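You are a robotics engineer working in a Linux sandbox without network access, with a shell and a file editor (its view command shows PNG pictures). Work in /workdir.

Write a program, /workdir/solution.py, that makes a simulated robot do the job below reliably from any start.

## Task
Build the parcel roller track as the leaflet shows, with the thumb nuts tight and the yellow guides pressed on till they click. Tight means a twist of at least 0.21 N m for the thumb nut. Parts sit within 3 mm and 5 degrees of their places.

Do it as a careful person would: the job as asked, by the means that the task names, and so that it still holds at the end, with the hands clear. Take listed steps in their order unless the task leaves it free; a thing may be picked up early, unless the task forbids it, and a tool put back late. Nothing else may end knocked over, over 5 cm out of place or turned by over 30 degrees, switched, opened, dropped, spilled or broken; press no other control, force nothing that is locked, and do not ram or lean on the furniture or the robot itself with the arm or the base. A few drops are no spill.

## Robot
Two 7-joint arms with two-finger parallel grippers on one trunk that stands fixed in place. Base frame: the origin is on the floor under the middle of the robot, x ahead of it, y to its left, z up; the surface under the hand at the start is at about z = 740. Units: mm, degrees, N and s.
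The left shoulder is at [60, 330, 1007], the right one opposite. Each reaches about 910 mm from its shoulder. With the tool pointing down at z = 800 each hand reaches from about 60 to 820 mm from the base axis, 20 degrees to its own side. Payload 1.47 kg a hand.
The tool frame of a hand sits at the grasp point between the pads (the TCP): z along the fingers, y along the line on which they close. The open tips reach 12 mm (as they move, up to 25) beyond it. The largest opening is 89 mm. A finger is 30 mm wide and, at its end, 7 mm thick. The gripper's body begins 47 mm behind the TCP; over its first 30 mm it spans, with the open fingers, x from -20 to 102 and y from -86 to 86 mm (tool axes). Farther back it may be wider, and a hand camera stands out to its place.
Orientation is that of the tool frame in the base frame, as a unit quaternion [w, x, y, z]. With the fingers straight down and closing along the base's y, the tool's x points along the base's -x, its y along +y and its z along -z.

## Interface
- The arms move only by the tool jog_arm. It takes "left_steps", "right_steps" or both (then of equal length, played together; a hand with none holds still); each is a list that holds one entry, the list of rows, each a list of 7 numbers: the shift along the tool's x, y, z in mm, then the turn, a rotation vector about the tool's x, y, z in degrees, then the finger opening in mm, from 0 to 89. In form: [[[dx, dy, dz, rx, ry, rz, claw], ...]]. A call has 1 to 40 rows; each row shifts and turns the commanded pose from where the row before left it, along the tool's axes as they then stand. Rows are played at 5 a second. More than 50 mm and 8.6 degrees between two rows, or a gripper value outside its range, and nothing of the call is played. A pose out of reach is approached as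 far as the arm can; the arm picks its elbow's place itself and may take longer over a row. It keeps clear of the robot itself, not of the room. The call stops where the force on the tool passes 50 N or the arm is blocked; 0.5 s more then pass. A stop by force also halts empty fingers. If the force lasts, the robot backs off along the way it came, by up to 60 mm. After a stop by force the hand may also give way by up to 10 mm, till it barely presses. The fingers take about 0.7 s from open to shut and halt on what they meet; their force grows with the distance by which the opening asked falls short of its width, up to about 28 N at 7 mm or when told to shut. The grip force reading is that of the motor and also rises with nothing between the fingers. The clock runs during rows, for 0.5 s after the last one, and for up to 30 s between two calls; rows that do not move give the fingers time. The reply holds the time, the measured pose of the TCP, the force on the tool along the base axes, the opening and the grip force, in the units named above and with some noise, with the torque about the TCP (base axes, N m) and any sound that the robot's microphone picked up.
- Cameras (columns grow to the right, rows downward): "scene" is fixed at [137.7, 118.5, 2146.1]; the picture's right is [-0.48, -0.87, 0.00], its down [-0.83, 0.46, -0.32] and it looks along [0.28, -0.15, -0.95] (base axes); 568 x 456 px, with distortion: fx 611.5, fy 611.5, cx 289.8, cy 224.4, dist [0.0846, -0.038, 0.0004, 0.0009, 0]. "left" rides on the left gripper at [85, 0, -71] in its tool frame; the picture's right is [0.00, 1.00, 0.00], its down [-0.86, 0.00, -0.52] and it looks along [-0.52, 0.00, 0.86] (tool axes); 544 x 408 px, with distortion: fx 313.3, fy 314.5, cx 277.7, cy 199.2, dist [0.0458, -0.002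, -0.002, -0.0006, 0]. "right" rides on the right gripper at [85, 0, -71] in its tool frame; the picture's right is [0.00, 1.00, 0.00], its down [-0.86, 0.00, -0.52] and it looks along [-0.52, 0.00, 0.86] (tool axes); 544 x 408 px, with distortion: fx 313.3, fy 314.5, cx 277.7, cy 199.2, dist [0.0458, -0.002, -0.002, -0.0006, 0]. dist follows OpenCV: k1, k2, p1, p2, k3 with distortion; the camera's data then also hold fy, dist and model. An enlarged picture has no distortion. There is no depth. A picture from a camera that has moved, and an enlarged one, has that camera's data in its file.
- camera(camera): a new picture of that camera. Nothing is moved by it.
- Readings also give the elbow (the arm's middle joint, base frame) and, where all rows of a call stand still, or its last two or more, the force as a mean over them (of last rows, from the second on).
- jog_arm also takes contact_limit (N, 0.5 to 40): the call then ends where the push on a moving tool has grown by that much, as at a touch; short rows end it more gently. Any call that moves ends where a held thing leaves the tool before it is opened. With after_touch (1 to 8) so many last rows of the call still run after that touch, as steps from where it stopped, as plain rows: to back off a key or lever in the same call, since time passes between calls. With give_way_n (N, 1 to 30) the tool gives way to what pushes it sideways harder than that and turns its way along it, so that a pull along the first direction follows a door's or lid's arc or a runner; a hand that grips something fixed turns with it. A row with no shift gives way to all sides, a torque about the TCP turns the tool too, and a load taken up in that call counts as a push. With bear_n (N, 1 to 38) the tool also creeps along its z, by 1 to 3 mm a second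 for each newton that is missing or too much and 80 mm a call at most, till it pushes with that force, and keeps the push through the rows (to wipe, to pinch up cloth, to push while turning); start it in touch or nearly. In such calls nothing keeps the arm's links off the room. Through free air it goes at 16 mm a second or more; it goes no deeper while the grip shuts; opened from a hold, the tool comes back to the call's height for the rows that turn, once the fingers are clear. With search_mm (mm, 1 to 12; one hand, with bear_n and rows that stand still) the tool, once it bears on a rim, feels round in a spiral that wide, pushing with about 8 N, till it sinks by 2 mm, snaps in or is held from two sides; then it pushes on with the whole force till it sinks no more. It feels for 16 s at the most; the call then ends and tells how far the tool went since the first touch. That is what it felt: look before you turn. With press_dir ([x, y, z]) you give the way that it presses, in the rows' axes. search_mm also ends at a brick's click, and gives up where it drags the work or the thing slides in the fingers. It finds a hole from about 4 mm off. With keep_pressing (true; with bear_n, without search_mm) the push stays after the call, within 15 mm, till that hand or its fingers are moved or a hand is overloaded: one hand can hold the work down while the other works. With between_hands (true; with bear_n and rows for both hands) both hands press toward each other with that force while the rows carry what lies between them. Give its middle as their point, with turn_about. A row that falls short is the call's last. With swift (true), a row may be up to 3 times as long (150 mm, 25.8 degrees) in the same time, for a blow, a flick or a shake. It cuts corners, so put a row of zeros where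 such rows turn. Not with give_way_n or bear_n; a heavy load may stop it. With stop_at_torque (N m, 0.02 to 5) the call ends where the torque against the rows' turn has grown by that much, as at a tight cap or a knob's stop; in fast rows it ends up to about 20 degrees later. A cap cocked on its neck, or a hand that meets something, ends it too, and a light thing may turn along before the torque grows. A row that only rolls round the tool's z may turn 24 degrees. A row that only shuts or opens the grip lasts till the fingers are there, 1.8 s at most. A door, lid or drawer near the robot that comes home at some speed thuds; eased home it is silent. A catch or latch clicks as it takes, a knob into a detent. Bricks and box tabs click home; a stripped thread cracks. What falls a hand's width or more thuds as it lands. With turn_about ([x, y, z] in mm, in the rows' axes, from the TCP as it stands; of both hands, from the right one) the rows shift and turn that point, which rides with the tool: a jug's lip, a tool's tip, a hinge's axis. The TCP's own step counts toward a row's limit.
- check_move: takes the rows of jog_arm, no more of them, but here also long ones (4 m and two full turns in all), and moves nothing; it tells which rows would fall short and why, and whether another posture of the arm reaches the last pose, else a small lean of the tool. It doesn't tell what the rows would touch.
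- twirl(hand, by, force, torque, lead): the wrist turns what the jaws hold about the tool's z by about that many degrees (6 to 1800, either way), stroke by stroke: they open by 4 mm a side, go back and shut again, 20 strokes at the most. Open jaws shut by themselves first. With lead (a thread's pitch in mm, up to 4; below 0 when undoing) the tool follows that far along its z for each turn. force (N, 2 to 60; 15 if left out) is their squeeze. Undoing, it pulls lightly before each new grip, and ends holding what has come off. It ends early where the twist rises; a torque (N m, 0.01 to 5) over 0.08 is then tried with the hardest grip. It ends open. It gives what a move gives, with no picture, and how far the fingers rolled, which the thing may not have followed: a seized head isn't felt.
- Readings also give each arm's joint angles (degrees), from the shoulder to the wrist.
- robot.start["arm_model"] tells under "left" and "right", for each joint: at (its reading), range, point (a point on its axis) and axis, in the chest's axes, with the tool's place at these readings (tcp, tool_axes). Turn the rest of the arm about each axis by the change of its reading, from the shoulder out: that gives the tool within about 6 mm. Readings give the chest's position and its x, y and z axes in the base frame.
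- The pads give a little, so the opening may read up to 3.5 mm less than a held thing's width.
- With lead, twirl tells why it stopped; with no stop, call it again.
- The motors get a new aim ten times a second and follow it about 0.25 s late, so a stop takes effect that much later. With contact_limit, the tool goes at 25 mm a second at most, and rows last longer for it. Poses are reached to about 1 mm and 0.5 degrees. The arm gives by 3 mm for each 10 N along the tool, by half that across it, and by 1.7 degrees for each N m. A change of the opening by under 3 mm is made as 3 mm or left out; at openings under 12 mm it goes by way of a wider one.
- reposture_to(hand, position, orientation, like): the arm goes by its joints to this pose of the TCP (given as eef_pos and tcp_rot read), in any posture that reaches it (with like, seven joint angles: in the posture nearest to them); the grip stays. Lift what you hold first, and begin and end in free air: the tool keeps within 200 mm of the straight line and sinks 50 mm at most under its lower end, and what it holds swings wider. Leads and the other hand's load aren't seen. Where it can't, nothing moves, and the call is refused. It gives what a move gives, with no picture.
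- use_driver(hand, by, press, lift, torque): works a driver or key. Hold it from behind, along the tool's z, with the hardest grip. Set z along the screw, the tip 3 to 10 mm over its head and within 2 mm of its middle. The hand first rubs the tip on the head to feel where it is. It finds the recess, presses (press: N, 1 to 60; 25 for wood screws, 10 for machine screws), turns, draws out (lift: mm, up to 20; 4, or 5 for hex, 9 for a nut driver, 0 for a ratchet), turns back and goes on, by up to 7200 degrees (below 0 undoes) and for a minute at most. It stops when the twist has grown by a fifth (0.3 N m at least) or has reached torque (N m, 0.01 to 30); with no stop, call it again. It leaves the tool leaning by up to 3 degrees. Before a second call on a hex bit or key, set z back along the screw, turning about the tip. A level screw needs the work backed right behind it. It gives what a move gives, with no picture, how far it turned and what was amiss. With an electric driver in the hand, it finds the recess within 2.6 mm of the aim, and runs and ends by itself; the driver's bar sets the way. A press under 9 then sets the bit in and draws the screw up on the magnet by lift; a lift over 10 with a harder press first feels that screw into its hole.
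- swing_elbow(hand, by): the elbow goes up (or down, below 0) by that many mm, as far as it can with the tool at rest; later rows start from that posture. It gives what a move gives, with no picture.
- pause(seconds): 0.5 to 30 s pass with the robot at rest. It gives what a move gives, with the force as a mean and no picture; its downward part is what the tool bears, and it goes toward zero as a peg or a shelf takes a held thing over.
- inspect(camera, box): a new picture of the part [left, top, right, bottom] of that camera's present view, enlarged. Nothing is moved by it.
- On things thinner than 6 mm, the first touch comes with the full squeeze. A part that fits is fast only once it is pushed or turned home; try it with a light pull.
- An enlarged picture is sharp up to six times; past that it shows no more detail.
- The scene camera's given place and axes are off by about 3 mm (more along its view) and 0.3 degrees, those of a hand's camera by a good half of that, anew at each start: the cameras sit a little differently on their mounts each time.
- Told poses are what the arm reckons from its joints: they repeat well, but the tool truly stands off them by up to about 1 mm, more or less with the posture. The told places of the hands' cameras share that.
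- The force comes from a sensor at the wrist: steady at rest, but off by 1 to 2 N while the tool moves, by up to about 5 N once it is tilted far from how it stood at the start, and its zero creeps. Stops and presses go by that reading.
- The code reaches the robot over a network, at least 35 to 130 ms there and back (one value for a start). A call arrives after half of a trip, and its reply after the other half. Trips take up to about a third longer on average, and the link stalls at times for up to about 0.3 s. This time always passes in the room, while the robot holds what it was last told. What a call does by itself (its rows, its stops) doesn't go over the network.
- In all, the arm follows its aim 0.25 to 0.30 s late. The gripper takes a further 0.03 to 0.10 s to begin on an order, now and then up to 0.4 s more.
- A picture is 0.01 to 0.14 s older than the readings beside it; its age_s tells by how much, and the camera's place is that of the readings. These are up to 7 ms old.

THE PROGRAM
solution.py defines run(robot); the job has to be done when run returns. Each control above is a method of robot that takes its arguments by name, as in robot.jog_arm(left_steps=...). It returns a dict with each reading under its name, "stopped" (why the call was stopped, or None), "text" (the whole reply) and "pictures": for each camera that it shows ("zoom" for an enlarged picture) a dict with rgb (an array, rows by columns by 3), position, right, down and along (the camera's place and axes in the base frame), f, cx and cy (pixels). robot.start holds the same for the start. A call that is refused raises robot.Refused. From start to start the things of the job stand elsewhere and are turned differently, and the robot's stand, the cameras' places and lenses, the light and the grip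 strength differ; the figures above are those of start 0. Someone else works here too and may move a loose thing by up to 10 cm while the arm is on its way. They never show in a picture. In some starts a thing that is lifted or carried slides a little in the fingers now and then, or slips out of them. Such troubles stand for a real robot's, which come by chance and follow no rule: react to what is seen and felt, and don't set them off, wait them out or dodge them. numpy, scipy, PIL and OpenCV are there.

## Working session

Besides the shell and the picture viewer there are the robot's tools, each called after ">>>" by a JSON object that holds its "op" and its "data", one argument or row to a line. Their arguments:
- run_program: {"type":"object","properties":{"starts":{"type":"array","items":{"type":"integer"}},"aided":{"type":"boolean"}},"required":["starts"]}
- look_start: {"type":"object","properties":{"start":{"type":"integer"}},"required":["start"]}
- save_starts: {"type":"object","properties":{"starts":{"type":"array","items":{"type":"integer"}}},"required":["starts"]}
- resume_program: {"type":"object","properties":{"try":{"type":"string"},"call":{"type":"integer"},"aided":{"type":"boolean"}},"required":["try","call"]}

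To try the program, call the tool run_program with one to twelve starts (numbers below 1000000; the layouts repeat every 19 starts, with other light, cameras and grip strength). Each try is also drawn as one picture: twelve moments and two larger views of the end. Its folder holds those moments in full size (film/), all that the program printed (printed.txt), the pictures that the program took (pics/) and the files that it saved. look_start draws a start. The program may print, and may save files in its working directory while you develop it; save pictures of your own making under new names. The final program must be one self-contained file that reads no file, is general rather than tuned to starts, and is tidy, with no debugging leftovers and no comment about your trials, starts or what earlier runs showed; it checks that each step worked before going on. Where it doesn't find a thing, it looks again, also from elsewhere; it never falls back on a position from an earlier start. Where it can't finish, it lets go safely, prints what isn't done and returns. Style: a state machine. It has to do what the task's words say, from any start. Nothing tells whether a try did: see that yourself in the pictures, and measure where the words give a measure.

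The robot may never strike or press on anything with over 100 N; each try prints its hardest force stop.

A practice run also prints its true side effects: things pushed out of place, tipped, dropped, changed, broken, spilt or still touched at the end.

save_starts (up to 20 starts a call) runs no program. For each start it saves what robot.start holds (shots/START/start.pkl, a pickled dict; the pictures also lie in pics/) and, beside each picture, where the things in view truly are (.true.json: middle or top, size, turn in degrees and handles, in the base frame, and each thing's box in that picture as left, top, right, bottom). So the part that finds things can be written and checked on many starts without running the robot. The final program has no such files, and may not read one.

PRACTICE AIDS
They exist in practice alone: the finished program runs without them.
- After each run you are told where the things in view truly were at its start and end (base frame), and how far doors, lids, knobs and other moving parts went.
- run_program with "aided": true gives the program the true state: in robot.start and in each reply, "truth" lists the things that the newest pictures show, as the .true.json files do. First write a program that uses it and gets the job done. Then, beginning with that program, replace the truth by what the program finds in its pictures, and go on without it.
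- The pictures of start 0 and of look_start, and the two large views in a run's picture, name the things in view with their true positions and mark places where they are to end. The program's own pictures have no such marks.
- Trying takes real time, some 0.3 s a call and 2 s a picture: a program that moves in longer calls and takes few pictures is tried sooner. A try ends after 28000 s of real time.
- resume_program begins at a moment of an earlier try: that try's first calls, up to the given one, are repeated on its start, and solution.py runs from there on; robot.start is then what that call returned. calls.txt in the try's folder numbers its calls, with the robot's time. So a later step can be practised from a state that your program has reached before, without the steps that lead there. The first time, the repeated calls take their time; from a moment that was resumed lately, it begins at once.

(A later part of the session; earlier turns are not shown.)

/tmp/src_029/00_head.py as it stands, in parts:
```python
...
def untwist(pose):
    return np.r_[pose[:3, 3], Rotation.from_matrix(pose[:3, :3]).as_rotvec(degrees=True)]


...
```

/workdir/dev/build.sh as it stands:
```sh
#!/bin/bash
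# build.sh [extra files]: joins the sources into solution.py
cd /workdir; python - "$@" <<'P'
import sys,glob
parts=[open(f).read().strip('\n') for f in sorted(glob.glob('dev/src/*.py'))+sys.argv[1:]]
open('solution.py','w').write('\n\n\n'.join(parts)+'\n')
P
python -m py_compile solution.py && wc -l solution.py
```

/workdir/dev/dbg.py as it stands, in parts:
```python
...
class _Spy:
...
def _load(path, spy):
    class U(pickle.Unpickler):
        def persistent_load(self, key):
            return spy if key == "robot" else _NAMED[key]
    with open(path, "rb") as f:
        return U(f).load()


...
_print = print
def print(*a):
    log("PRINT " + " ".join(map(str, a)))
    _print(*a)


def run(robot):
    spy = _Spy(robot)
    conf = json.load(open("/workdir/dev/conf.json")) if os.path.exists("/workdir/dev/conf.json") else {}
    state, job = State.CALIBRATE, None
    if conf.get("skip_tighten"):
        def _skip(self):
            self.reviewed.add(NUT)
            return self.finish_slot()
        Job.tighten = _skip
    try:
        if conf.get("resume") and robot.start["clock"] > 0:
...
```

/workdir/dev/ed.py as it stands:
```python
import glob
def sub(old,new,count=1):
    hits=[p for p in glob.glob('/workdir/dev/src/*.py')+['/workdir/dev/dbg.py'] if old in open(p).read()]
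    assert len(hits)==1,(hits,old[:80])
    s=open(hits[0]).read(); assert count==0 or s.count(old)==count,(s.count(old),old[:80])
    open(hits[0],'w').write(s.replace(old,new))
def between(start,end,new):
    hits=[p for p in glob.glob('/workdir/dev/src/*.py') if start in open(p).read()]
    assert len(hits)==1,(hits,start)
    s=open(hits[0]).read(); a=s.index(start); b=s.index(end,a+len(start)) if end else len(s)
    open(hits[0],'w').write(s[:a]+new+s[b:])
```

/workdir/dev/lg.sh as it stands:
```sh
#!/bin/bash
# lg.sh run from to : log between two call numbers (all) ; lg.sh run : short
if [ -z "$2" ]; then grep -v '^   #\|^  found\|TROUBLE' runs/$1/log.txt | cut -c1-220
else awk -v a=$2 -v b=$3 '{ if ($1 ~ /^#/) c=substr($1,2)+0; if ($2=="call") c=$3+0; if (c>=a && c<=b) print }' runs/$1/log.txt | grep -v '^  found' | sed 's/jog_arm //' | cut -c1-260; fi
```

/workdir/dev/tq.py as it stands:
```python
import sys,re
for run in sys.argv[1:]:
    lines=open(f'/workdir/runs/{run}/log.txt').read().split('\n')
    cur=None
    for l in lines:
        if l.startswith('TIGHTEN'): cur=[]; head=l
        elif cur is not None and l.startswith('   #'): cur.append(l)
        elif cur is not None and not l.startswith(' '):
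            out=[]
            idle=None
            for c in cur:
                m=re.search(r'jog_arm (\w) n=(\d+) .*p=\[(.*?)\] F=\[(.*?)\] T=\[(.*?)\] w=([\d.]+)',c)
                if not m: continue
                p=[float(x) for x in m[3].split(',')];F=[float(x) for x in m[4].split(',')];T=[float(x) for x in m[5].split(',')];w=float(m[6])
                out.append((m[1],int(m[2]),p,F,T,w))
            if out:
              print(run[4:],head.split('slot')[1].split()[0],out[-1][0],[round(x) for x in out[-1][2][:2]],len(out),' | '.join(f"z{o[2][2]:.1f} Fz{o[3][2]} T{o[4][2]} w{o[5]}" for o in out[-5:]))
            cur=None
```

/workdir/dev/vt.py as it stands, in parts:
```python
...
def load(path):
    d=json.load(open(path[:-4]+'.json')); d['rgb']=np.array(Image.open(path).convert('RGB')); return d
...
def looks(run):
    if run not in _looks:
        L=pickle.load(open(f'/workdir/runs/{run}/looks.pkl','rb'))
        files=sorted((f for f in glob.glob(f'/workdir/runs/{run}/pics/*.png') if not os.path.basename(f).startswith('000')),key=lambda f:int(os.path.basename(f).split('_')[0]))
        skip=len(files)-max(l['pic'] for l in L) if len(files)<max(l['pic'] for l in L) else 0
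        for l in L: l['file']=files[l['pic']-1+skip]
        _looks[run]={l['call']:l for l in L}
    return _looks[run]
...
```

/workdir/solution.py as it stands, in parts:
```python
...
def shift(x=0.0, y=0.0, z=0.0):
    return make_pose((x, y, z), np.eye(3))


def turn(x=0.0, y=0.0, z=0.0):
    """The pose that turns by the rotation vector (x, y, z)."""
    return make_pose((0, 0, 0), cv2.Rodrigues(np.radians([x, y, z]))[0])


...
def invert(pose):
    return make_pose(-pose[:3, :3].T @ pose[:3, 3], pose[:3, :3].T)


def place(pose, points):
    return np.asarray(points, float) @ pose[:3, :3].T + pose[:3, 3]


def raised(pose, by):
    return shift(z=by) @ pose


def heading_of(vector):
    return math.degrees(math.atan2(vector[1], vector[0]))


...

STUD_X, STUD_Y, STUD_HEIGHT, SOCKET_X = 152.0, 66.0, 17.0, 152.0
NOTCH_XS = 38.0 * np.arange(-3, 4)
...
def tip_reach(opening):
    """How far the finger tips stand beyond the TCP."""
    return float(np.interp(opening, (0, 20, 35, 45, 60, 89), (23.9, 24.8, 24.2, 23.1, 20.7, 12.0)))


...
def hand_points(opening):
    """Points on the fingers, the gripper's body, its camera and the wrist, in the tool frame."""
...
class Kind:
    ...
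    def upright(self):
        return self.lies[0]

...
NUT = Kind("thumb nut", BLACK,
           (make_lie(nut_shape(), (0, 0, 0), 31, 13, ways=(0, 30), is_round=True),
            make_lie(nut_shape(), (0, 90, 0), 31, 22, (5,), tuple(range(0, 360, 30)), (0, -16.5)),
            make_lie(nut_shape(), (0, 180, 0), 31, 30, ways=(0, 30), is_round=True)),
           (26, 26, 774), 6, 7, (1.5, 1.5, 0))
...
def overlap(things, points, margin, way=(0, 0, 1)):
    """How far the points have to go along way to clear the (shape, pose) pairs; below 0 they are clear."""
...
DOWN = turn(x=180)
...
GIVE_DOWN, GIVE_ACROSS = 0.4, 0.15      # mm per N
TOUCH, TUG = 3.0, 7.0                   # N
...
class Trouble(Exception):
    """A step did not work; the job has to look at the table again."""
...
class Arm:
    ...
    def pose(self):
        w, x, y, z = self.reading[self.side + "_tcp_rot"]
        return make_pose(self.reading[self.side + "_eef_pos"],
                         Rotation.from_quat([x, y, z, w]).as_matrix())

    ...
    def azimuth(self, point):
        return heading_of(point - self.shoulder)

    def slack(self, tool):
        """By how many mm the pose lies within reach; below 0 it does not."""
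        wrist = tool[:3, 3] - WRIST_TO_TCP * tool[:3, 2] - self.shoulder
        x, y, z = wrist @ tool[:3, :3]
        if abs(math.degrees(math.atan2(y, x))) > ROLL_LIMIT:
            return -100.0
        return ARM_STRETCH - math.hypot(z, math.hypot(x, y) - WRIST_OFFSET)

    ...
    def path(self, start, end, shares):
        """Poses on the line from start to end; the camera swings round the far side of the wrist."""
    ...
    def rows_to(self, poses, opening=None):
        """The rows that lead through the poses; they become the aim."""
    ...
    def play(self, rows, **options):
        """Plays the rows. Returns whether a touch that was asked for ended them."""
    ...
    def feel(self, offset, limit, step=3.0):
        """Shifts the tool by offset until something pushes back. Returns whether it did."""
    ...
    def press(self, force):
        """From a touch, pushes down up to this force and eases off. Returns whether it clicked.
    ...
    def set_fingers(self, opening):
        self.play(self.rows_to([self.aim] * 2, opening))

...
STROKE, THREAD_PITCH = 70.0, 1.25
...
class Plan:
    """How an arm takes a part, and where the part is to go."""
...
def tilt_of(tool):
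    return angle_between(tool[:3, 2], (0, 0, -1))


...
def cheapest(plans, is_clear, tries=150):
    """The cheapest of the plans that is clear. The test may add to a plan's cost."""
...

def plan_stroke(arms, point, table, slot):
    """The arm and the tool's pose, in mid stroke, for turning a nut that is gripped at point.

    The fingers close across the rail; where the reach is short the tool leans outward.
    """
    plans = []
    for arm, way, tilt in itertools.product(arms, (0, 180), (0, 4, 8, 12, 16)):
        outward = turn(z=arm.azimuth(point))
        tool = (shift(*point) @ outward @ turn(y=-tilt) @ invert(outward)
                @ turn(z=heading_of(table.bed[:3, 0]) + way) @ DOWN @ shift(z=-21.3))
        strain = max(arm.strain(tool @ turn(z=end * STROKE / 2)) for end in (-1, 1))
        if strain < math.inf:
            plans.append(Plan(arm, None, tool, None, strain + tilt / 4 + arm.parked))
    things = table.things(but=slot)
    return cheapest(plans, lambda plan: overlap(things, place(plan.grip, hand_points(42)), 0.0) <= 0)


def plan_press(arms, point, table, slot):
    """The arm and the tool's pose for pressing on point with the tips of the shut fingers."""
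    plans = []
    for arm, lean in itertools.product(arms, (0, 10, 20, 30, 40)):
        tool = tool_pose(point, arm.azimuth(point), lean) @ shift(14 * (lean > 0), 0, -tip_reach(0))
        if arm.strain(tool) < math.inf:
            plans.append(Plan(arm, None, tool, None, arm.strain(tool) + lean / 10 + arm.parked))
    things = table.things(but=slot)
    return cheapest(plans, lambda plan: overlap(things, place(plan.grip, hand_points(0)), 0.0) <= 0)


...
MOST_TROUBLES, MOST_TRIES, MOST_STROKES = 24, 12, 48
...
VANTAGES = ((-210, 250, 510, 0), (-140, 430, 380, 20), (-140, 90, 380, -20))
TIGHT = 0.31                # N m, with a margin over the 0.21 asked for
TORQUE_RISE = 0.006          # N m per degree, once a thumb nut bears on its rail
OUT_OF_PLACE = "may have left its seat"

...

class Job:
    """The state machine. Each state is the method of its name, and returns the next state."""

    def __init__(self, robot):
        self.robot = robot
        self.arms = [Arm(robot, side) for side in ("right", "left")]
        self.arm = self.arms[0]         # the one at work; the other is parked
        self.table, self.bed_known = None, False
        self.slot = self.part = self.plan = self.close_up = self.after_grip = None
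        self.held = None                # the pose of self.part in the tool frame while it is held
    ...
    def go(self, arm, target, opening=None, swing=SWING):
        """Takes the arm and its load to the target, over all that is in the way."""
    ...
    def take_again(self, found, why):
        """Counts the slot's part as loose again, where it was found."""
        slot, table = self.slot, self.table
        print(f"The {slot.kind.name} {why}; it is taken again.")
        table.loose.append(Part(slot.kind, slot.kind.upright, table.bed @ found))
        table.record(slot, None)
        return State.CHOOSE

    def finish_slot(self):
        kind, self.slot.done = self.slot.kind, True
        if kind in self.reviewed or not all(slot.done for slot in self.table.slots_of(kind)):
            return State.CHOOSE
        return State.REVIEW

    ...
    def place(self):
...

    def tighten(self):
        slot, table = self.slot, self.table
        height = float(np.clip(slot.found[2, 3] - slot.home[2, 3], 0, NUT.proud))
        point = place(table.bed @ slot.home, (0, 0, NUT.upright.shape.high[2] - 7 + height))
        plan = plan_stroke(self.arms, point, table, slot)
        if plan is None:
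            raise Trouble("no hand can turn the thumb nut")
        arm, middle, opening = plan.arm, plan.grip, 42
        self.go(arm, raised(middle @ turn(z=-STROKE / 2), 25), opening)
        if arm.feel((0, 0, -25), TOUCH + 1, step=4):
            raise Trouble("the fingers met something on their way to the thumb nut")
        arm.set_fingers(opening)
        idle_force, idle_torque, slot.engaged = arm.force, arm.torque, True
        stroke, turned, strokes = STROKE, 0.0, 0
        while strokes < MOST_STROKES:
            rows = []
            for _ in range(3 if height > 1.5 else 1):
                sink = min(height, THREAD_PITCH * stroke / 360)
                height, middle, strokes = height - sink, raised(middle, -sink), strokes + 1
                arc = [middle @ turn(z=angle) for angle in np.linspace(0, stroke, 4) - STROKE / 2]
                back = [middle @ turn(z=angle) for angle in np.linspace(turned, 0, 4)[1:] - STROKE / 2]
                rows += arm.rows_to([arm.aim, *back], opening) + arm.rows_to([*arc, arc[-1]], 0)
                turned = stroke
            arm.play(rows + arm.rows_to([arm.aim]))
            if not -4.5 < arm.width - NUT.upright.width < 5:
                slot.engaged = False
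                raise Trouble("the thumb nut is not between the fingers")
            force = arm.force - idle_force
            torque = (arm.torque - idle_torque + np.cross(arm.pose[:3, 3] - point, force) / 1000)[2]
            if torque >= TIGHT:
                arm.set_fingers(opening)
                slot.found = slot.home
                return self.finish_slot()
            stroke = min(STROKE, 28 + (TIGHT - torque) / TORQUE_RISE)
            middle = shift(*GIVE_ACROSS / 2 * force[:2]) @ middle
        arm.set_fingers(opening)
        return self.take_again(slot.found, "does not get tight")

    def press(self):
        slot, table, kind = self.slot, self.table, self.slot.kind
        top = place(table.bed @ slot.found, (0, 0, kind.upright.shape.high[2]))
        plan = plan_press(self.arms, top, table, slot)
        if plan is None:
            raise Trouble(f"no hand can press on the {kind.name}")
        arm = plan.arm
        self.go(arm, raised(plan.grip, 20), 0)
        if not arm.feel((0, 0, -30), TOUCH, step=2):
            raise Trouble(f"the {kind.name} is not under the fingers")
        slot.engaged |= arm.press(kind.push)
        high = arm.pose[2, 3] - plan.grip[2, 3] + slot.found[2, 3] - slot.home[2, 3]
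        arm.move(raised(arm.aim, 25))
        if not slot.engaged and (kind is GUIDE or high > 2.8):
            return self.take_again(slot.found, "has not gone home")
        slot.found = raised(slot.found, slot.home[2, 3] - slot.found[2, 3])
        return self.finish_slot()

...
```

```bash
cd /workdir; cat > /tmp/e3.py <<'E'
import sys; sys.path.insert(0,'/workdir/dev')
from ed import *
between("    def tighten(self):","    def press(self):",'''    def tighten(self):
        slot, table = self.slot, self.table
        height = float(np.clip(slot.found[2, 3] - slot.home[2, 3], 0, NUT.proud))
        knob = place(table.bed @ slot.home, (0, 0, KNOB_Z + height))
        plan = plan_stroke(self.arms, knob, table, slot)
        if plan is None:
            raise Trouble("no hand can turn the thumb nut")
        arm, end = plan.arm, plan.grip
        self.go(arm, raised(end, 28), plan.opening)
        if arm.feel((0, 0, -28), TOUCH + 1, step=4):
            raise Trouble("the fingers met something on their way to the thumb nut")
        arm.set_fingers(plan.opening)
        idle_force, idle_torque, slot.engaged = arm.force, arm.torque, True
        stroke, strokes, torques = STROKE, 0, []
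        while strokes < MOST_STROKES:
            rows = []
            for _ in range(3 if height > 1.5 else 1):
                sink = min(height, THREAD_PITCH * stroke / 360)
                height, end, strokes = height - sink, raised(end, -sink), strokes + 1
                arc = [end @ turn(z=angle) for angle in np.linspace(-stroke, 0, 4)]
                rows += arm.rows_to([arm.aim, *arc[2::-1]], plan.opening) + arm.rows_to([*arc, end], 0)
            arm.play(rows + arm.rows_to([end]))
            slot.found = raised(slot.home, height)
            if not -4.5 < arm.width - NUT.upright.width < 5:
                slot.engaged = False
                raise Trouble("the thumb nut is not between the fingers")
            force = arm.force - idle_force
            torque = arm.torque - idle_torque + np.cross(arm.pose[:3, 3] - knob, force) / 1000
            torques.append(torque[2])
            if is_tight(torques):
                arm.set_fingers(plan.opening)
                slot.found = slot.home
                return self.finish_slot()
            stroke = min(STROKE, 28 + (TIGHT[0] - torque[2]) / TORQUE_RISE)
            end = shift(*GIVE_ACROSS / 2 * force[:2]) @ end
        arm.set_fingers(plan.opening)
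        return self.take_again(slot.found, "does not get tight")

''')
sub('''TIGHT = 0.31                # N m, with a margin over the 0.21 asked for
TORQUE_RISE = 0.006          # N m per degree, once a thumb nut bears on its rail
''','''TIGHT = (0.31, 0.28, 0.25)  # N m in one, two or three readings: the 0.21 asked for and a margin
TORQUE_RISE = 0.006         # N m per degree, once a thumb nut bears on its rail
''')
sub('''class Job:
''','''def is_tight(torques):
    return any(torque >= least for torque, least in zip(sorted(torques, reverse=True), TIGHT))


class Job:
''')
between("def plan_stroke(","def plan_press(",'''def plan_stroke(arms, knob, table, slot):
    """The arm and the tool's pose at the end of a stroke, for turning a nut by its knob.

    In mid stroke the fingers close across the rail; where the reach is short the tool leans outward.
    """
    plans, opening = [], 42
    for arm, way, tilt in itertools.product(arms, (0, 180), range(0, 21, 2)):
        outward = turn(z=arm.azimuth(knob))
        end = (shift(*knob) @ outward @ turn(y=-tilt) @ invert(outward)
               @ turn(z=heading_of(table.bed[:3, 0]) + way - STROKE / 2) @ DOWN
               @ shift(z=6 - tip_reach(NUT.upright.width)))
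        strain = max(arm.strain(end), arm.strain(end @ turn(z=-STROKE)))
        if strain < math.inf:
            plans.append(Plan(arm, None, end, None, strain + tilt / 4 + arm.parked, opening))
    things = table.things(but=slot)
    swept = np.vstack([place(turn(z=-angle), hand_points(opening)) for angle in (0, STROKE)])
    return cheapest(plans, lambda plan: overlap(things, place(plan.grip, swept), 0.0) <= 0)


''')
sub("STUD_X, STUD_Y, STUD_HEIGHT, SOCKET_X","KNOB_Z = 10.0       # the middle of a thumb nut's knob, over the middle of the nut\nSTUD_X, STUD_Y, STUD_HEIGHT, SOCKET_X")
E
python /tmp/e3.py; dev/build.sh dev/dbg.py; echo '{"troubles":9,"clock":1900,"resume":"/workdir/runs/029_start134/snap/0112_TIGHTEN.pkl","until":6}' > dev/conf.json
python - <<'E'
import sys; sys.path.insert(0,'/workdir/dev'); sys.path.insert(0,'/workdir')
import solution as S, numpy as np
job,state,_,_=S._load('/workdir/runs/029_start134/snap/0112_TIGHTEN.pkl',None)
t=job.table
for s in t.slots[2:6]:
  for h in (0,7):
    knob=S.place(t.bed@s.home,(0,0,10+h))
    p=S.plan_stroke(job.arms,knob,t,s)
    sw=np.vstack([S.place(S.turn(z=-a),S.hand_points(42)) for a in np.linspace(0,70,8)])
    print(p.arm.side,S.tilt_of(p.grip),p.cost,p.arm.slack(p.grip),[round(S.overlap(t.things(but=s),S.place(p.grip,sw),m),1) for m in (0,1,2,3,4)])
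E
```

```text
2269 solution.py
right 18.00000000000001 5.748945467798469 24.815398666389342 [np.float64(-12.8), np.float64(-11.8), np.float64(-8.3), np.float64(9.8), np.float64(11.4)]
right 18.00000000000001 5.759230021224876 24.66113013939048 [np.float64(-19.8), np.float64(-18.8), np.float64(-15.3), np.float64(2.8), np.float64(4.4)]
right 0.0 0.8840603384962089 70.77534313267597 [np.float64(-23.4), np.float64(-22.4), np.float64(-21.4), np.float64(-20.4), np.float64(-19.4)]
right 0.0 0.8840603156245304 70.16042081906221 [np.float64(-30.4), np.float64(-29.4), np.float64(-28.4), np.float64(-27.4), np.float64(-26.4)]
left 14.0 5.909812157596847 22.990265146555203 [np.float64(-20.0), np.float64(-17.8), np.float64(-11.3), np.float64(-6.0), np.float64(11.3)]
left 15.999999999999995 5.94088992652781 31.174630903948128 [np.float64(-26.0), np.float64(-19.6), np.float64(-18.6), np.float64(3.4), np.float64(4.6)]
left 0.0 1.9280544031470241 88.34034221336958 [np.float64(-23.4), np.float64(-22.4), np.float64(-21.4), np.float64(-20.4), np.float64(-19.4)]
left 0.0 1.9280543819895355 87.70585869581271 [np.float64(-30.4), np.float64(-29.4), np.float64(-28.4), np.float64(-27.4), np.float64(-26.4)]
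```

```bash
cd /workdir; python - <<'E'
import sys; sys.path.insert(0,'/workdir/dev'); sys.path.insert(0,'/workdir')
import solution as S, numpy as np
from solution import *
job,state,_,_=S._load('/workdir/runs/029_start134/snap/0112_TIGHTEN.pkl',None)
t=job.table; arm=job.arms[0]
s=t.slots[2]
knob=S.place(t.bed@s.home,(0,0,10))
for tilt in (12,14,16,18):
  for way in (0,180):
    outward = turn(z=arm.azimuth(knob))
    end = (shift(*knob) @ outward @ turn(y=-tilt) @ invert(outward)@ turn(z=heading_of(t.bed[:3, 0]) + way - STROKE / 2) @ DOWN@ shift(z=6 - tip_reach(NUT.upright.width)))
    print(tilt,way,arm.slack(end),arm.slack(raised(end,50)),arm.strain(end),arm.strain(end@turn(z=-70)))
E
```

```text
12 0 -0.35848469876600575 -4.246152597478499 inf inf
12 180 -0.35848469876600575 -4.246152597478499 inf inf
14 0 8.230268475572075 4.657356236458327 2.616947525799647 2.0451234414438986
14 180 8.230268475572075 4.657356236458327 1.7856833441240765 2.357507428479825
16 0 16.627654194749084 13.40252290481726 2.0549192117443185 1.486651715154475
16 180 16.627654194749084 13.402522904817374 1.2280602289558034 1.796327725545647
18 0 24.815398666389456 21.971747728917762 1.5065523774154772 0.9423347100162848
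18 180 24.815398666389342 21.971747728917535 0.6847278003992694 1.2489454677984697
```

```bash
cd /workdir; sed -i 's/(0, 180), range(0, 21, 2)):/(0, 180), range(0, 21, 4)):/; s/strain + tilt \/ 4 + arm.parked, opening/strain + tilt \/ 3.5 + arm.parked, opening/' dev/src/50_plan.py; dev/build.sh dev/dbg.py
```

```text
2269 solution.py
```

>>> {"op": "resume_program", "data": {
  "try": "029_start134",
  "call": 112,
  "aided": true
}}

```text
start 134: the program ran to its end; ended at 708 s after 136 calls; force stops 0; side effects: none; picture: runs/032_start134/film.png
truly, at the start (base frame, mm): notched rail middle [685.0, -205.0, 766.0], turned 0.0 degrees; notched rail middle [685.0, -265.0, 766.0], turned 0.0 degrees; steel roller middle [773.0, 270.0, 761.0], turned -90.0 degrees; steel roller middle [597.0, 270.0, 761.0], turned -90.0 degrees; steel roller middle [773.0, 328.0, 761.0], turned -90.0 degrees; steel roller middle [597.0, 328.0, 761.0], turned -90.0 degrees; steel roller middle [773.0, 386.0, 761.0], turned -90.0 degrees; steel roller middle [597.0, 386.0, 761.0], turned -90.0 degrees; steel roller middle [773.0, 444.0, 761.0], turned -90.0 degrees; end stop middle [570.0, -110.0, 780.0], turned -90.0 degrees; side guide middle [685.0, -325.0, 759.0], turned 0.0 degrees; side guide middle [782.0, -353.0, 759.0], turned 180.0 degrees; thumb nut middle [586.0, 34.0, 767.0], turned 4.0 degrees; thumb nut middle [496.0, -87.0, 758.0], turned -170.0 degrees; thumb nut middle [528.0, 48.0, 767.0], turned 173.0 degrees; thumb nut middle [510.0, -17.0, 767.0], turned -161.0 degrees
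truly, at the end (base frame, mm): notched rail middle [799.0, 31.0, 773.0], turned -90.0 degrees; notched rail middle [668.0, 31.0, 773.0], turned 90.0 degrees; steel roller middle [773.0, 270.0, 761.0], turned -90.0 degrees; steel roller middle [597.0, 270.0, 761.0], turned -90.0 degrees; steel roller middle [773.0, 328.0, 761.0], turned -90.0 degrees; steel roller middle [597.0, 328.0, 761.0], turned -90.0 degrees; steel roller middle [773.0, 386.0, 761.0], turned -90.0 degrees; steel roller middle [597.0, 386.0, 761.0], turned -90.0 degrees; steel roller middle [773.0, 444.0, 761.0], turned -90.0 degrees; end stop middle [570.0, -110.0, 780.0], turned -90.0 degrees; side guide middle [685.0, -325.0, 759.0], turned 0.0 degrees; side guide middle [782.0, -353.0, 759.0], turned 180.0 degrees; thumb nut middle [800.0, 182.0, 778.0], turned -31.0 degrees; thumb nut middle [667.0, -122.0, 778.0], turned 122.0 degrees; thumb nut middle [668.0, 182.0, 778.0], turned 140.0 degrees; thumb nut middle [799.0, -122.0, 778.0], turned 148.0 degrees
t=708 calls=248 pics=62 cpu=10 troubles=0 done=xxxxxx.......... []
```

```bash
cd /workdir; python dev/tq.py 032_start134; awk '/^TIGHTEN/{p=1} /^CHOOSE/{p=0} p' runs/032_start134/log.txt | sed 's/jog_arm //' | cut -c1-120 | head -22; grep "track match" runs/032_start134/log.txt | cut -c1-130
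```

```text
start134 3 r [796, -123] 20 z808.2 Fz1.4 T-0.06 w31.3 | z807.0 Fz0.0 T0.19 w32.4 | z805.6 Fz0.4 T0.29 w32.4 | z806.8 Fz1.1 T0.37 w32.4 | z806.0 Fz-0.6 T0.0 w41.6
start134 4 r [669, -121] 27 z807.4 Fz-0.4 T0.01 w30.5 | z807.2 Fz-0.1 T0.13 w30.8 | z807.2 Fz-0.4 T0.07 w30.8 | z807.1 Fz1.0 T0.36 w30.8 | z807.1 Fz-0.4 T-0.01 w42.4
start134 5 l [796, 183] 19 z807.1 Fz0.5 T-0.05 w32.1 | z807.4 Fz2.0 T-0.04 w32.4 | z807.5 Fz1.9 T0.26 w32.4 | z806.9 Fz0.5 T0.31 w32.4 | z806.9 Fz0.5 T-0.03 w42.1
start134 6 l [668, 184] 20 z807.9 Fz0.8 T-0.02 w30.5 | z808.1 Fz0.8 T-0.02 w30.5 | z808.7 Fz1.0 T0.05 w30.8 | z808.5 Fz1.5 T0.34 w30.8 | z808.5 Fz0.3 T0.01 w41.6
TIGHTEN call 112 t=0 cpu=0 slot 3 thumb nut
   #113 t=181.5 r n=8  p=[795.5, -122.2, 840.8] F=[-0.1, 0.1, -0.4] T=[-0.01, -0.05, 0.0] w=42.4  
   #114 t=183.4 r n=7 {'contact_limit': 4.0} p=[795.0, -122.1, 813.0] F=[0.2, 0.1, -0.2] T=[-0.02, 0.0, 0.0] w=42.4  
   #115 t=184.4 r n=2  p=[795.0, -122.1, 813.1] F=[0.1, 0.0, -0.4] T=[0.0, -0.01, 0.01] w=42.4  
   #116 t=193.0 r n=28  p=[796.3, -122.2, 811.3] F=[2.1, 0.9, -0.7] T=[-0.22, -0.36, 0.03] w=32.4  
   #117 t=201.9 r n=28  p=[795.8, -122.5, 811.6] F=[0.2, -0.1, -0.2] T=[-0.1, -0.05, -0.02] w=32.1  
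   #118 t=210.5 r n=28  p=[795.6, -123.0, 810.1] F=[-1.4, 0.3, -0.4] T=[-0.2, -0.19, -0.02] w=32.7  
   #119 t=219.1 r n=28  p=[795.9, -122.5, 809.8] F=[0.0, 0.0, -0.8] T=[0.0, -0.12, -0.04] w=31.6  
   #120 t=228.7 r n=28  p=[795.7, -123.3, 808.4] F=[-0.7, 0.6, -2.4] T=[-0.08, -0.2, -0.04] w=32.4  
   #121 t=237.2 r n=28  p=[795.1, -123.4, 811.6] F=[-3.8, -1.0, 1.3] T=[-0.08, -0.03, 0.02] w=31.6  
   #122 t=246.2 r n=28  p=[795.4, -123.7, 808.0] F=[-1.0, 0.4, -0.8] T=[-0.12, -0.15, -0.04] w=32.4  
   #123 t=254.8 r n=28  p=[794.8, -123.5, 810.0] F=[-1.9, 0.2, 0.4] T=[-0.21, -0.17, -0.05] w=32.1  
   #124 t=258.9 r n=10  p=[795.0, -123.6, 809.3] F=[-2.5, -0.5, 1.9] T=[-0.04, -0.09, -0.02] w=31.6  
   #125 t=262.3 r n=10  p=[796.0, -122.6, 805.7] F=[3.2, 3.0, -0.5] T=[-0.13, -0.24, 0.02] w=32.4  
   #126 t=266.1 r n=10  p=[795.5, -123.2, 807.7] F=[-0.3, 0.6, 1.9] T=[0.01, -0.01, 0.01] w=31.6  
   #127 t=270.2 r n=10  p=[795.4, -123.4, 805.2] F=[-0.7, 0.7, -3.8] T=[-0.2, -0.3, -0.04] w=32.4  
   #128 t=274.4 r n=10  p=[795.3, -122.8, 808.2] F=[2.3, 1.0, 1.4] T=[-0.08, -0.09, -0.06] w=31.3  
   #129 t=277.8 r n=10  p=[795.5, -123.0, 807.0] F=[3.1, 1.2, 0.0] T=[-0.08, -0.11, 0.19] w=32.4  
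   #130 t=281.2 r n=10  p=[795.5, -123.1, 805.6] F=[-0.3, 0.4, 0.4] T=[-0.17, -0.02, 0.29] w=32.4  
   #131 t=284.5 r n=10  p=[795.4, -123.3, 806.8] F=[0.9, 0.5, 1.1] T=[-0.13, 0.12, 0.37] w=32.4  
   #132 t=285.9 r n=2  p=[795.5, -123.2, 806.0] F=[-0.3, 0.0, -0.6] T=[0.0, -0.06, 0.0] w=41.6  
TIGHTEN call 149 t=312 cpu=3 slot 4 thumb nut
  track match 0.70/175 change [0.24, 1.31, 0.17, -0.0, 0.0, -0.33] bed [735.7, 30.8, 755.9, 0.0, 0.0, -90.3]
  track match 0.67/165 change [-0.03, -0.4, 0.09, -0.0, -0.0, 0.08] bed [735.3, 30.9, 755.9, 0.0, 0.0, -90.2]
  track match 0.69/144 change [-0.18, -0.85, -0.0, 0.0, -0.0, 0.15] bed [734.5, 31.0, 755.9, 0.0, -0.0, -90.1]
  track match 0.59/226 change [-0.29, -0.26, -0.57, 0.0, 0.0, -0.04] bed [734.2, 31.3, 755.4, 0.0, -0.0, -90.1]
  track match 0.68/139 change [0.14, 1.03, 0.8, -0.0, 0.0, -0.12] bed [735.2, 31.2, 756.2, 0.0, 0.0, -90.2]
  track match 0.63/138 change [-0.41, -0.03, 0.18, -0.0, 0.0, 0.0] bed [735.2, 31.6, 756.4, -0.0, 0.0, -90.2]
```

```bash
cd /workdir; dev/lg.sh 032_start134 138 178 | cut -c1-150 | grep -v camera
```

```text
   #138 t=296.6 r n=5 {'contact_limit': 4.0} p=[496.3, -87.2, 786.8] F=[-0.1, 0.4, -0.6] T=[-0.05, -0.01, 0.0] w=50.8  
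   #139 t=298.0 r n=2  p=[496.2, -87.3, 786.7] F=[0.3, 0.4, -0.4] T=[-0.05, 0.04, 0.0] w=31.3  
   #140 t=299.4 r n=4 {'contact_limit': 7.0} p=[496.1, -86.9, 799.5] F=[0.0, 0.3, -0.8] T=[-0.04, 0.0, -0.01] w=31.3  
PLACE call 140 t=299 cpu=3 slot 4 thumb nut
   #141 t=303.7 r n=18  p=[668.5, -120.6, 831.4] F=[0.0, 0.0, -0.6] T=[0.0, 0.01, 0.0] w=31.3  
  held [0.59, 0.6, 0.39, 0.4] change [-0.1, -0.1, 0.5, -0.0, 0.3, -0.0] pose [668.3, -121.0, 802.1, -0.2, 0.2, 30.1]
  track match 0.70/175 change [0.24, 1.31, 0.17, -0.0, 0.0, -0.33] bed [735.7, 30.8, 755.9, 0.0, 0.0, -90.3]
   #143 t=304.9 r n=2  p=[669.2, -120.1, 824.8] F=[0.1, 0.3, -0.5] T=[-0.03, 0.02, 0.0] w=31.3  
   #144 t=306.5 r n=10 {'contact_limit': 3.0} p=[669.1, -120.3, 819.4] F=[-0.1, -0.1, -0.4] T=[-0.01, 0.04, 0.0] w=31.3 stopped in row 5 (right hand):
   #145 t=308.0 r n=8 {'contact_limit': 3.0} p=[668.7, -121.2, 814.7] F=[-0.4, -0.9, 0.0] T=[-0.03, -0.04, 0.0] w=30.8 stopped in row 5 (right hand): 
   #146 t=309.0 r n=2  p=[668.9, -121.1, 814.7] F=[-2.1, -2.5, 0.9] T=[-0.03, 0.01, 0.02] w=30.8  
   #147 t=310.1 r n=2  p=[669.3, -120.3, 814.2] F=[0.0, 0.7, 0.2] T=[-0.01, -0.02, -0.01] w=36.7  
CHECK call 147 t=310 cpu=3 slot 4 thumb nut
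   #148 t=312.4 r n=8  p=[641.0, -136.4, 862.8] F=[-0.2, 0.3, -0.5] T=[-0.03, -0.04, -0.02] w=88.8  
  track match 0.67/165 change [-0.03, -0.4, 0.09, -0.0, -0.0, 0.08] bed [735.3, 30.9, 755.9, 0.0, 0.0, -90.2]
  laid thumb nut match 0.85/42 off-home [-0.2, -0.2, 7.2, 0.0, 0.0, 1.6] misfit [0.3 7.3 0. ]
TIGHTEN call 149 t=312 cpu=3 slot 4 thumb nut
   #150 t=314.6 r n=7  p=[668.5, -120.9, 841.1] F=[-0.1, 0.1, 0.0] T=[-0.01, -0.01, 0.0] w=41.6  
   #151 t=316.6 r n=7 {'contact_limit': 4.0} p=[668.9, -120.8, 813.1] F=[0.0, -0.1, 0.2] T=[0.04, 0.01, 0.0] w=41.6  
   #152 t=317.6 r n=2  p=[668.9, -120.8, 813.4] F=[-0.1, 0.1, -0.1] T=[-0.01, -0.02, 0.0] w=41.6  
   #153 t=325.9 r n=28  p=[668.5, -121.7, 812.5] F=[-3.7, -1.4, 1.3] T=[-0.1, -0.11, 0.01] w=30.8  
   #154 t=334.9 r n=28  p=[669.0, -120.9, 811.8] F=[0.5, 0.2, -0.2] T=[0.09, 0.05, -0.03] w=30.8  
   #155 t=343.5 r n=28  p=[668.7, -121.5, 811.0] F=[-1.5, -2.5, 0.0] T=[-0.03, 0.01, 0.02] w=30.8  
   #156 t=352.7 r n=28  p=[668.6, -121.3, 811.1] F=[-0.1, -0.5, -0.2] T=[-0.07, -0.02, 0.0] w=30.8  
   #157 t=361.8 r n=28  p=[668.7, -121.7, 810.0] F=[-2.3, -3.1, 1.1] T=[-0.01, 0.02, 0.01] w=30.8  
   #158 t=371.2 r n=28  p=[668.7, -121.4, 809.1] F=[0.5, 0.6, -0.1] T=[-0.04, -0.01, -0.03] w=30.8  
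   #159 t=381.3 r n=28  p=[668.6, -121.4, 809.9] F=[-1.2, 0.1, 1.6] T=[-0.07, -0.02, -0.04] w=30.8  
   #160 t=389.9 r n=28  p=[668.3, -122.0, 808.6] F=[0.0, -2.5, -0.1] T=[-0.01, -0.01, -0.02] w=30.8  
   #161 t=393.3 r n=10  p=[668.1, -121.6, 808.0] F=[0.0, 0.6, -0.2] T=[-0.1, -0.03, -0.04] w=30.8  
   #162 t=396.9 r n=10  p=[668.0, -121.7, 808.1] F=[-0.3, 0.8, -0.5] T=[-0.05, -0.04, -0.04] w=30.0  
   #163 t=400.2 r n=10  p=[668.3, -121.5, 807.8] F=[0.0, 0.6, -0.2] T=[-0.07, -0.03, -0.04] w=30.8  
   #164 t=403.6 r n=10  p=[668.0, -121.7, 807.8] F=[0.0, 0.6, -0.5] T=[-0.09, -0.03, -0.04] w=30.8  
   #165 t=407.1 r n=10  p=[668.4, -121.5, 807.3] F=[0.1, 1.1, -0.1] T=[-0.09, 0.01, -0.04] w=30.0  
   #166 t=410.5 r n=10  p=[668.5, -121.5, 807.0] F=[0.5, 0.3, -0.1] T=[-0.07, 0.0, -0.03] w=30.8  
   #167 t=413.9 r n=10  p=[667.9, -122.1, 807.5] F=[0.2, -1.7, 0.3] T=[-0.12, 0.0, 0.0] w=30.8  
   #168 t=417.3 r n=10  p=[668.2, -121.6, 807.3] F=[-2.4, 0.0, 1.4] T=[-0.05, -0.05, 0.29] w=30.0  
   #169 t=420.6 r n=10  p=[668.1, -121.6, 807.2] F=[2.8, 1.4, -0.1] T=[-0.04, -0.04, 0.08] w=30.0  
   #170 t=424.0 r n=10  p=[668.6, -120.4, 807.4] F=[-0.1, 2.1, 0.7] T=[0.05, 0.28, 0.16] w=30.5  
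   #171 t=427.4 r n=10  p=[667.7, -121.2, 807.2] F=[-3.0, -0.3, 0.7] T=[-0.08, -0.02, 0.27] w=30.5  
   #172 t=430.9 r n=10  p=[668.0, -120.9, 807.4] F=[1.1, 1.8, -0.4] T=[-0.19, -0.29, 0.01] w=30.5  
   #173 t=434.3 r n=10  p=[668.5, -119.4, 807.2] F=[3.2, 2.4, -0.1] T=[0.06, 0.24, 0.13] w=30.8  
   #174 t=437.7 r n=10  p=[668.1, -119.9, 807.2] F=[1.3, 2.7, -0.4] T=[0.04, 0.18, 0.07] w=30.8  
   #175 t=441.1 r n=10  p=[668.0, -119.8, 807.1] F=[-3.3, 0.4, 1.0] T=[-0.08, -0.07, 0.36] w=30.8  
   #176 t=442.2 r n=2  p=[669.2, -120.6, 807.1] F=[-0.5, 0.7, -0.4] T=[-0.1, -0.07, -0.01] w=42.4  
CHOOSE call 176 t=442 cpu=4 slot 4 thumb nut
LOOK call 176 t=442 cpu=4 slot 5 thumb nut
  plan PLACE left cost 2.7 open 51 tool-in-part [-6.6, 0.0, 28.7, 180.0, -20.0, 0.0] grip [579.2, 38.1, 796.2, -180.0, -20.0, -26.6] goal [801.9, 182.
   #177 t=445.3 r n=12  p=[514.2, -173.9, 960.5] F=[0.1, 0.9, -0.6] T=[-0.12, 0.03, -0.01] w=88.8  
   #178 t=447.0 reposture_to r n=0  p=[258.5, -520.3, 999.7] F=[-0.2, 0.6, 0.1] T=[-0.07, -0.01, -0.01] w=88.8  
```

```bash
cd /workdir; grep -n "^ *\(5[4-7]\) " runs/032_start134/calls.txt | cut -c1-200; head -3 runs/032_start134/calls.txt; grep -n "^ *16[6-9] " runs/032_start134/calls.txt; cat > /tmp/probe.py <<'E'
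def run(robot):
    spy=_Spy(robot)
    job,state,_,_=_load('/workdir/runs/032_start134/snap/0149_TIGHTEN.pkl',spy)
    arm=job.arms[0]; arm.reading=robot.start; arm.aim=arm.pose; arm.opening=0
    end=arm.pose
    def say(what):
        T=arm.torque[2]; w=arm.width
        r=spy.camera(camera="right")
        nuts=[t for t in r["truth"] if 'nut' in t['name'] and abs(t['middle'][0]-668)<10 and abs(t['middle'][1]+121)<10]
        _print(what, 'T',T,'w',w,[(n.get('turn'),n['middle'][2]) for n in nuts] if nuts else r["truth"][:1])
    say('start')
    for stroke in (70,31,66,53,35,70,58,68,31,31):
        arc=[end @ turn(z=a) for a in np.linspace(-stroke,0,4)]
        arm.play(arm.rows_to([arm.aim,*arc[2::-1]],42)+arm.rows_to([arc[0]]*2,0)); say(f'closed {stroke}')
        arm.play(arm.rows_to([*arc[1:],end,end])); say('   turned')
E
dev/build.sh dev/dbg.py /tmp/probe.py; python -c "
import pickle
l=pickle.load(open('runs/032_start134/looks.pkl','rb')); print([t for t in l[2]['truth'] if 'nut' in str(t)][:1])"
```

```text
54:54 57.7 s inspect
55:55 57.7 s inspect
56:56 57.8 s inspect
57:57 57.8 s inspect
1 3.3 s reposture_to
2 6.9 s reposture_to
3 8.8 s reposture_to
166:166 410.5 s jog_arm
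167:167 413.9 s jog_arm
168:168 417.3 s jog_arm
169:169 420.6 s jog_arm
2286 solution.py
[{'name': 'thumb nut', 'centre': [586.0, 34.0, 767.0], 'size': [31.0, 31.0, 37.0], 'yaw': 4.0, 'tilt': 0, 'foot_top_z': [749.0, 786.0]}]
```

```bash
cd /workdir; sed -i "s/t\['middle'\]/t['centre']/g; s/n.get('turn'),n\['middle'\]/n.get('yaw'),n['centre']/" /tmp/probe.py; dev/build.sh dev/dbg.py /tmp/probe.py
```

```text
2286 solution.py
```

>>> {"op": "resume_program", "data": {
  "try": "032_start134",
  "call": 167,
  "aided": true
}}

```text
start 134: the program ran to its end; ended at 458 s after 41 calls; force stops 0; side effects: track nut1 is still touched; picture: runs/033_start134/film.png
truly, at the start (base frame, mm): notched rail middle [685.0, -205.0, 766.0], turned 0.0 degrees; notched rail middle [685.0, -265.0, 766.0], turned 0.0 degrees; steel roller middle [773.0, 270.0, 761.0], turned -90.0 degrees; steel roller middle [597.0, 270.0, 761.0], turned -90.0 degrees; steel roller middle [773.0, 328.0, 761.0], turned -90.0 degrees; steel roller middle [597.0, 328.0, 761.0], turned -90.0 degrees; steel roller middle [773.0, 386.0, 761.0], turned -90.0 degrees; steel roller middle [597.0, 386.0, 761.0], turned -90.0 degrees; steel roller middle [773.0, 444.0, 761.0], turned -90.0 degrees; end stop middle [570.0, -110.0, 780.0], turned -90.0 degrees; side guide middle [685.0, -325.0, 759.0], turned 0.0 degrees; side guide middle [782.0, -353.0, 759.0], turned 180.0 degrees; thumb nut middle [586.0, 34.0, 767.0], turned 4.0 degrees; thumb nut middle [496.0, -87.0, 758.0], turned -170.0 degrees; thumb nut middle [528.0, 48.0, 767.0], turned 173.0 degrees; thumb nut middle [510.0, -17.0, 767.0], turned -161.0 degrees
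truly, at the end (base frame, mm): notched rail middle [800.0, 30.0, 773.0], turned -90.0 degrees; notched rail middle [669.0, 31.0, 773.0], turned 89.0 degrees; steel roller middle [773.0, 270.0, 761.0], turned -90.0 degrees; steel roller middle [597.0, 270.0, 761.0], turned -90.0 degrees; steel roller middle [773.0, 328.0, 761.0], turned -90.0 degrees; steel roller middle [597.0, 328.0, 761.0], turned -90.0 degrees; steel roller middle [773.0, 386.0, 761.0], turned -90.0 degrees; steel roller middle [597.0, 386.0, 761.0], turned -90.0 degrees; steel roller middle [773.0, 444.0, 761.0], turned -90.0 degrees; end stop middle [570.0, -110.0, 780.0], turned -90.0 degrees; side guide middle [685.0, -325.0, 759.0], turned 0.0 degrees; side guide middle [782.0, -353.0, 759.0], turned 180.0 degrees; thumb nut middle [586.0, 34.0, 767.0], turned 4.0 degrees; thumb nut middle [667.0, -121.0, 778.0], turned 123.0 degrees; thumb nut middle [528.0, 48.0, 767.0], turned 173.0 degrees; track board middle [685.0, 30.0, 750.0], turned -90.0 degrees
start T 0.0 w 30.8 [(169.0, 778.0)]
closed 70 T 0.03 w 30.0 [(169.0, 778.0)]
   turned T 0.05 w 30.0 [(127.0, 778.0)]
closed 31 T -0.05 w 30.5 [(127.0, 778.0)]
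   turned T 0.21 w 30.0 [(127.0, 778.0)]
closed 66 T -0.06 w 30.8 [(127.0, 778.0)]
   turned T 0.09 w 30.5 [(126.0, 778.0)]
closed 53 T 0.07 w 30.5 [(126.0, 778.0)]
   turned T 0.14 w 30.5 [(125.0, 778.0)]
closed 35 T 0.0 w 30.8 [(125.0, 778.0)]
   turned T 0.05 w 30.5 [(125.0, 778.0)]
closed 70 T 0.07 w 30.8 [(125.0, 778.0)]
   turned T 0.2 w 30.5 [(124.0, 778.0)]
closed 58 T -0.15 w 30.5 [(124.0, 778.0)]
   turned T 0.13 w 30.5 [(123.0, 778.0)]
closed 68 T -0.05 w 30.8 [(123.0, 778.0)]
   turned T 0.19 w 30.8 [(123.0, 778.0)]
closed 31 T -0.07 w 30.8 [(123.0, 778.0)]
   turned T 0.21 w 30.8 [(123.0, 778.0)]
closed 31 T -0.05 w 30.8 [(123.0, 778.0)]
   turned T 0.27 w 30.8 [(123.0, 778.0)]
```

```bash
cd /workdir; cat > /tmp/probe.py <<'E'
def run(robot):
    spy=_Spy(robot)
    job,state,_,_=_load('/workdir/runs/032_start134/snap/0149_TIGHTEN.pkl',spy)
    arm=job.arms[0]; arm.reading=robot.start; arm.aim=arm.pose; arm.opening=0
    end0=arm.pose
    def yaw():
        r=spy.camera(camera="right")
        nuts=[t for t in r["truth"] if 'nut' in t['name'] and abs(t['centre'][0]-668)<10 and abs(t['centre'][1]+121)<10]
        return nuts[0]['yaw']
    for dz,n in ((0,12),(0,12),(4.5,12),(0,-4),(0,-7)):
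        end=raised(end0,dz)
        arc=[end @ turn(z=a) for a in np.linspace(-70,0,4)]
        arm.play(arm.rows_to([arm.aim,*arc[2::-1]],42)+arm.rows_to([arc[0]]*2,0))
        out=[]
        if n>0:
          for a in np.linspace(-70,0,n)[1:]:
            arm.play(arm.rows_to([end@turn(z=a)])); out.append(float(arm.torque[2]))
          _print(dz,out,yaw())
        else:
          rows=arm.rows_to([end@turn(z=a) for a in np.linspace(-70,0,-n)[1:]])
          r=spy.jog_arm(right_steps=[rows],stop_at_torque=0.3); arm.reading=r; arm.aim=arm.pose
          _print(n,r['stopped'],arm.torque[2],untwist(invert(end)@arm.pose).round(1),yaw())
E
dev/build.sh dev/dbg.py /tmp/probe.py
```

```text
2293 solution.py
```

>>> {"op": "resume_program", "data": {
  "try": "032_start134",
  "call": 167,
  "aided": true
}}

```text
start 134: the program crashed; ended at 439 s after 27 calls; force stops 0; side effects: track nut1 is still touched; picture: runs/034_start134/film.png
truly, at the start (base frame, mm): notched rail middle [685.0, -205.0, 766.0], turned 0.0 degrees; notched rail middle [685.0, -265.0, 766.0], turned 0.0 degrees; steel roller middle [773.0, 270.0, 761.0], turned -90.0 degrees; steel roller middle [597.0, 270.0, 761.0], turned -90.0 degrees; steel roller middle [773.0, 328.0, 761.0], turned -90.0 degrees; steel roller middle [597.0, 328.0, 761.0], turned -90.0 degrees; steel roller middle [773.0, 386.0, 761.0], turned -90.0 degrees; steel roller middle [597.0, 386.0, 761.0], turned -90.0 degrees; steel roller middle [773.0, 444.0, 761.0], turned -90.0 degrees; end stop middle [570.0, -110.0, 780.0], turned -90.0 degrees; side guide middle [685.0, -325.0, 759.0], turned 0.0 degrees; side guide middle [782.0, -353.0, 759.0], turned 180.0 degrees; thumb nut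 middle [586.0, 34.0, 767.0], turned 4.0 degrees; thumb nut middle [496.0, -87.0, 758.0], turned -170.0 degrees; thumb nut middle [528.0, 48.0, 767.0], turned 173.0 degrees; thumb nut middle [510.0, -17.0, 767.0], turned -161.0 degrees
truly, at the end (base frame, mm): notched rail middle [800.0, 30.0, 773.0], turned -90.0 degrees; notched rail middle [669.0, 31.0, 773.0], turned 90.0 degrees; steel roller middle [773.0, 270.0, 761.0], turned -90.0 degrees; steel roller middle [597.0, 270.0, 761.0], turned -90.0 degrees; steel roller middle [773.0, 328.0, 761.0], turned -90.0 degrees; steel roller middle [597.0, 328.0, 761.0], turned -90.0 degrees; steel roller middle [773.0, 386.0, 761.0], turned -90.0 degrees; steel roller middle [597.0, 386.0, 761.0], turned -90.0 degrees; steel roller middle [773.0, 444.0, 761.0], turned -90.0 degrees; end stop middle [570.0, -110.0, 780.0], turned -90.0 degrees; side guide middle [685.0, -325.0, 759.0], turned 0.0 degrees; side guide middle [782.0, -353.0, 759.0], turned 180.0 degrees; thumb nut middle [586.0, 34.0, 767.0], turned 4.0 degrees; thumb nut middle [668.0, -122.0, 778.0], turned 130.0 degrees; thumb nut middle [528.0, 48.0, 767.0], turned 173.0 degrees; track board middle [685.0, 30.0, 750.0], turned -90.0 degrees
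0 [0.07, 0.16, 0.25, 0.35, 0.52, 0.62, 0.6, 0.46, 0.36, 0.21, 0.47] 132.0
0 [0.31, 0.61, 0.52, 0.43, 0.35, 0.34, 0.37, 0.48, 0.12, 0.33, 0.14] 130.0
Traceback (most recent call last):
  File "solution.py", line 2284, in run
    arm.play(arm.rows_to([arm.aim,*arc[2::-1]],42)+arm.rows_to([arc[0]]*2,0))
    ~~~~~~~~^^^^^^^^^^^^^^^^^^^^^^^^^^^^^^^^^^^^^^^^^^^^^^^^^^^^^^^^^^^^^^^^^
  File "solution.py", line 1177, in play
    self.reading = self.robot.jog_arm(**steps, **options)
                   ~~~~~~~~~~~~~~~~~~^^^^^^^^^^^^^^^^^^^^
  File "solution.py", line 2116, in call
    r = f(**kw)
Refused: row 2 steps farther than a row can; nothing moved
```

```bash
cd /workdir; cat > /tmp/probe.py <<'E'
def run(robot):
    spy=_Spy(robot)
    job,state,_,_=_load('/workdir/runs/032_start134/snap/0149_TIGHTEN.pkl',spy)
    arm=job.arms[0]; arm.reading=robot.start; arm.aim=arm.pose; arm.opening=42
    end=arm.pose; height=7
    def yaw():
        r=spy.camera(camera="right")
        nuts=[t for t in r["truth"] if 'nut' in t['name'] and abs(t['centre'][0]-end[0,3])<15 and abs(t['centre'][1]-end[1,3])<15]
        return nuts[0]['yaw'],nuts[0]['centre'][2]
    stops=0
    for k in range(16):
        rows=[]
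        for _ in range(4):
            sink=min(height,1.25*70/360); height-=sink
            now=untwist(invert(end)@arm.aim)[5]
            back=[arm.aim@turn(z=a) for a in np.linspace(0,-70-now,4)]
            end=raised(end,-sink)
            arc=[end @ turn(z=a) for a in np.linspace(-70,0,4)]
            rows+=arm.rows_to(back,42)+arm.rows_to([*arc,end],0)
        r=spy.jog_arm(right_steps=[rows],stop_at_torque=0.3); arm.reading=r
        _print(k,r['clock'],r['stopped'],arm.torque,arm.width,untwist(invert(end)@arm.pose).round(1),yaw())
        if r['stopped']:
            arm.aim=arm.pose; stops+=1
            if stops==4: break
E
dev/build.sh dev/dbg.py /tmp/probe.py
```

```text
2295 solution.py
```

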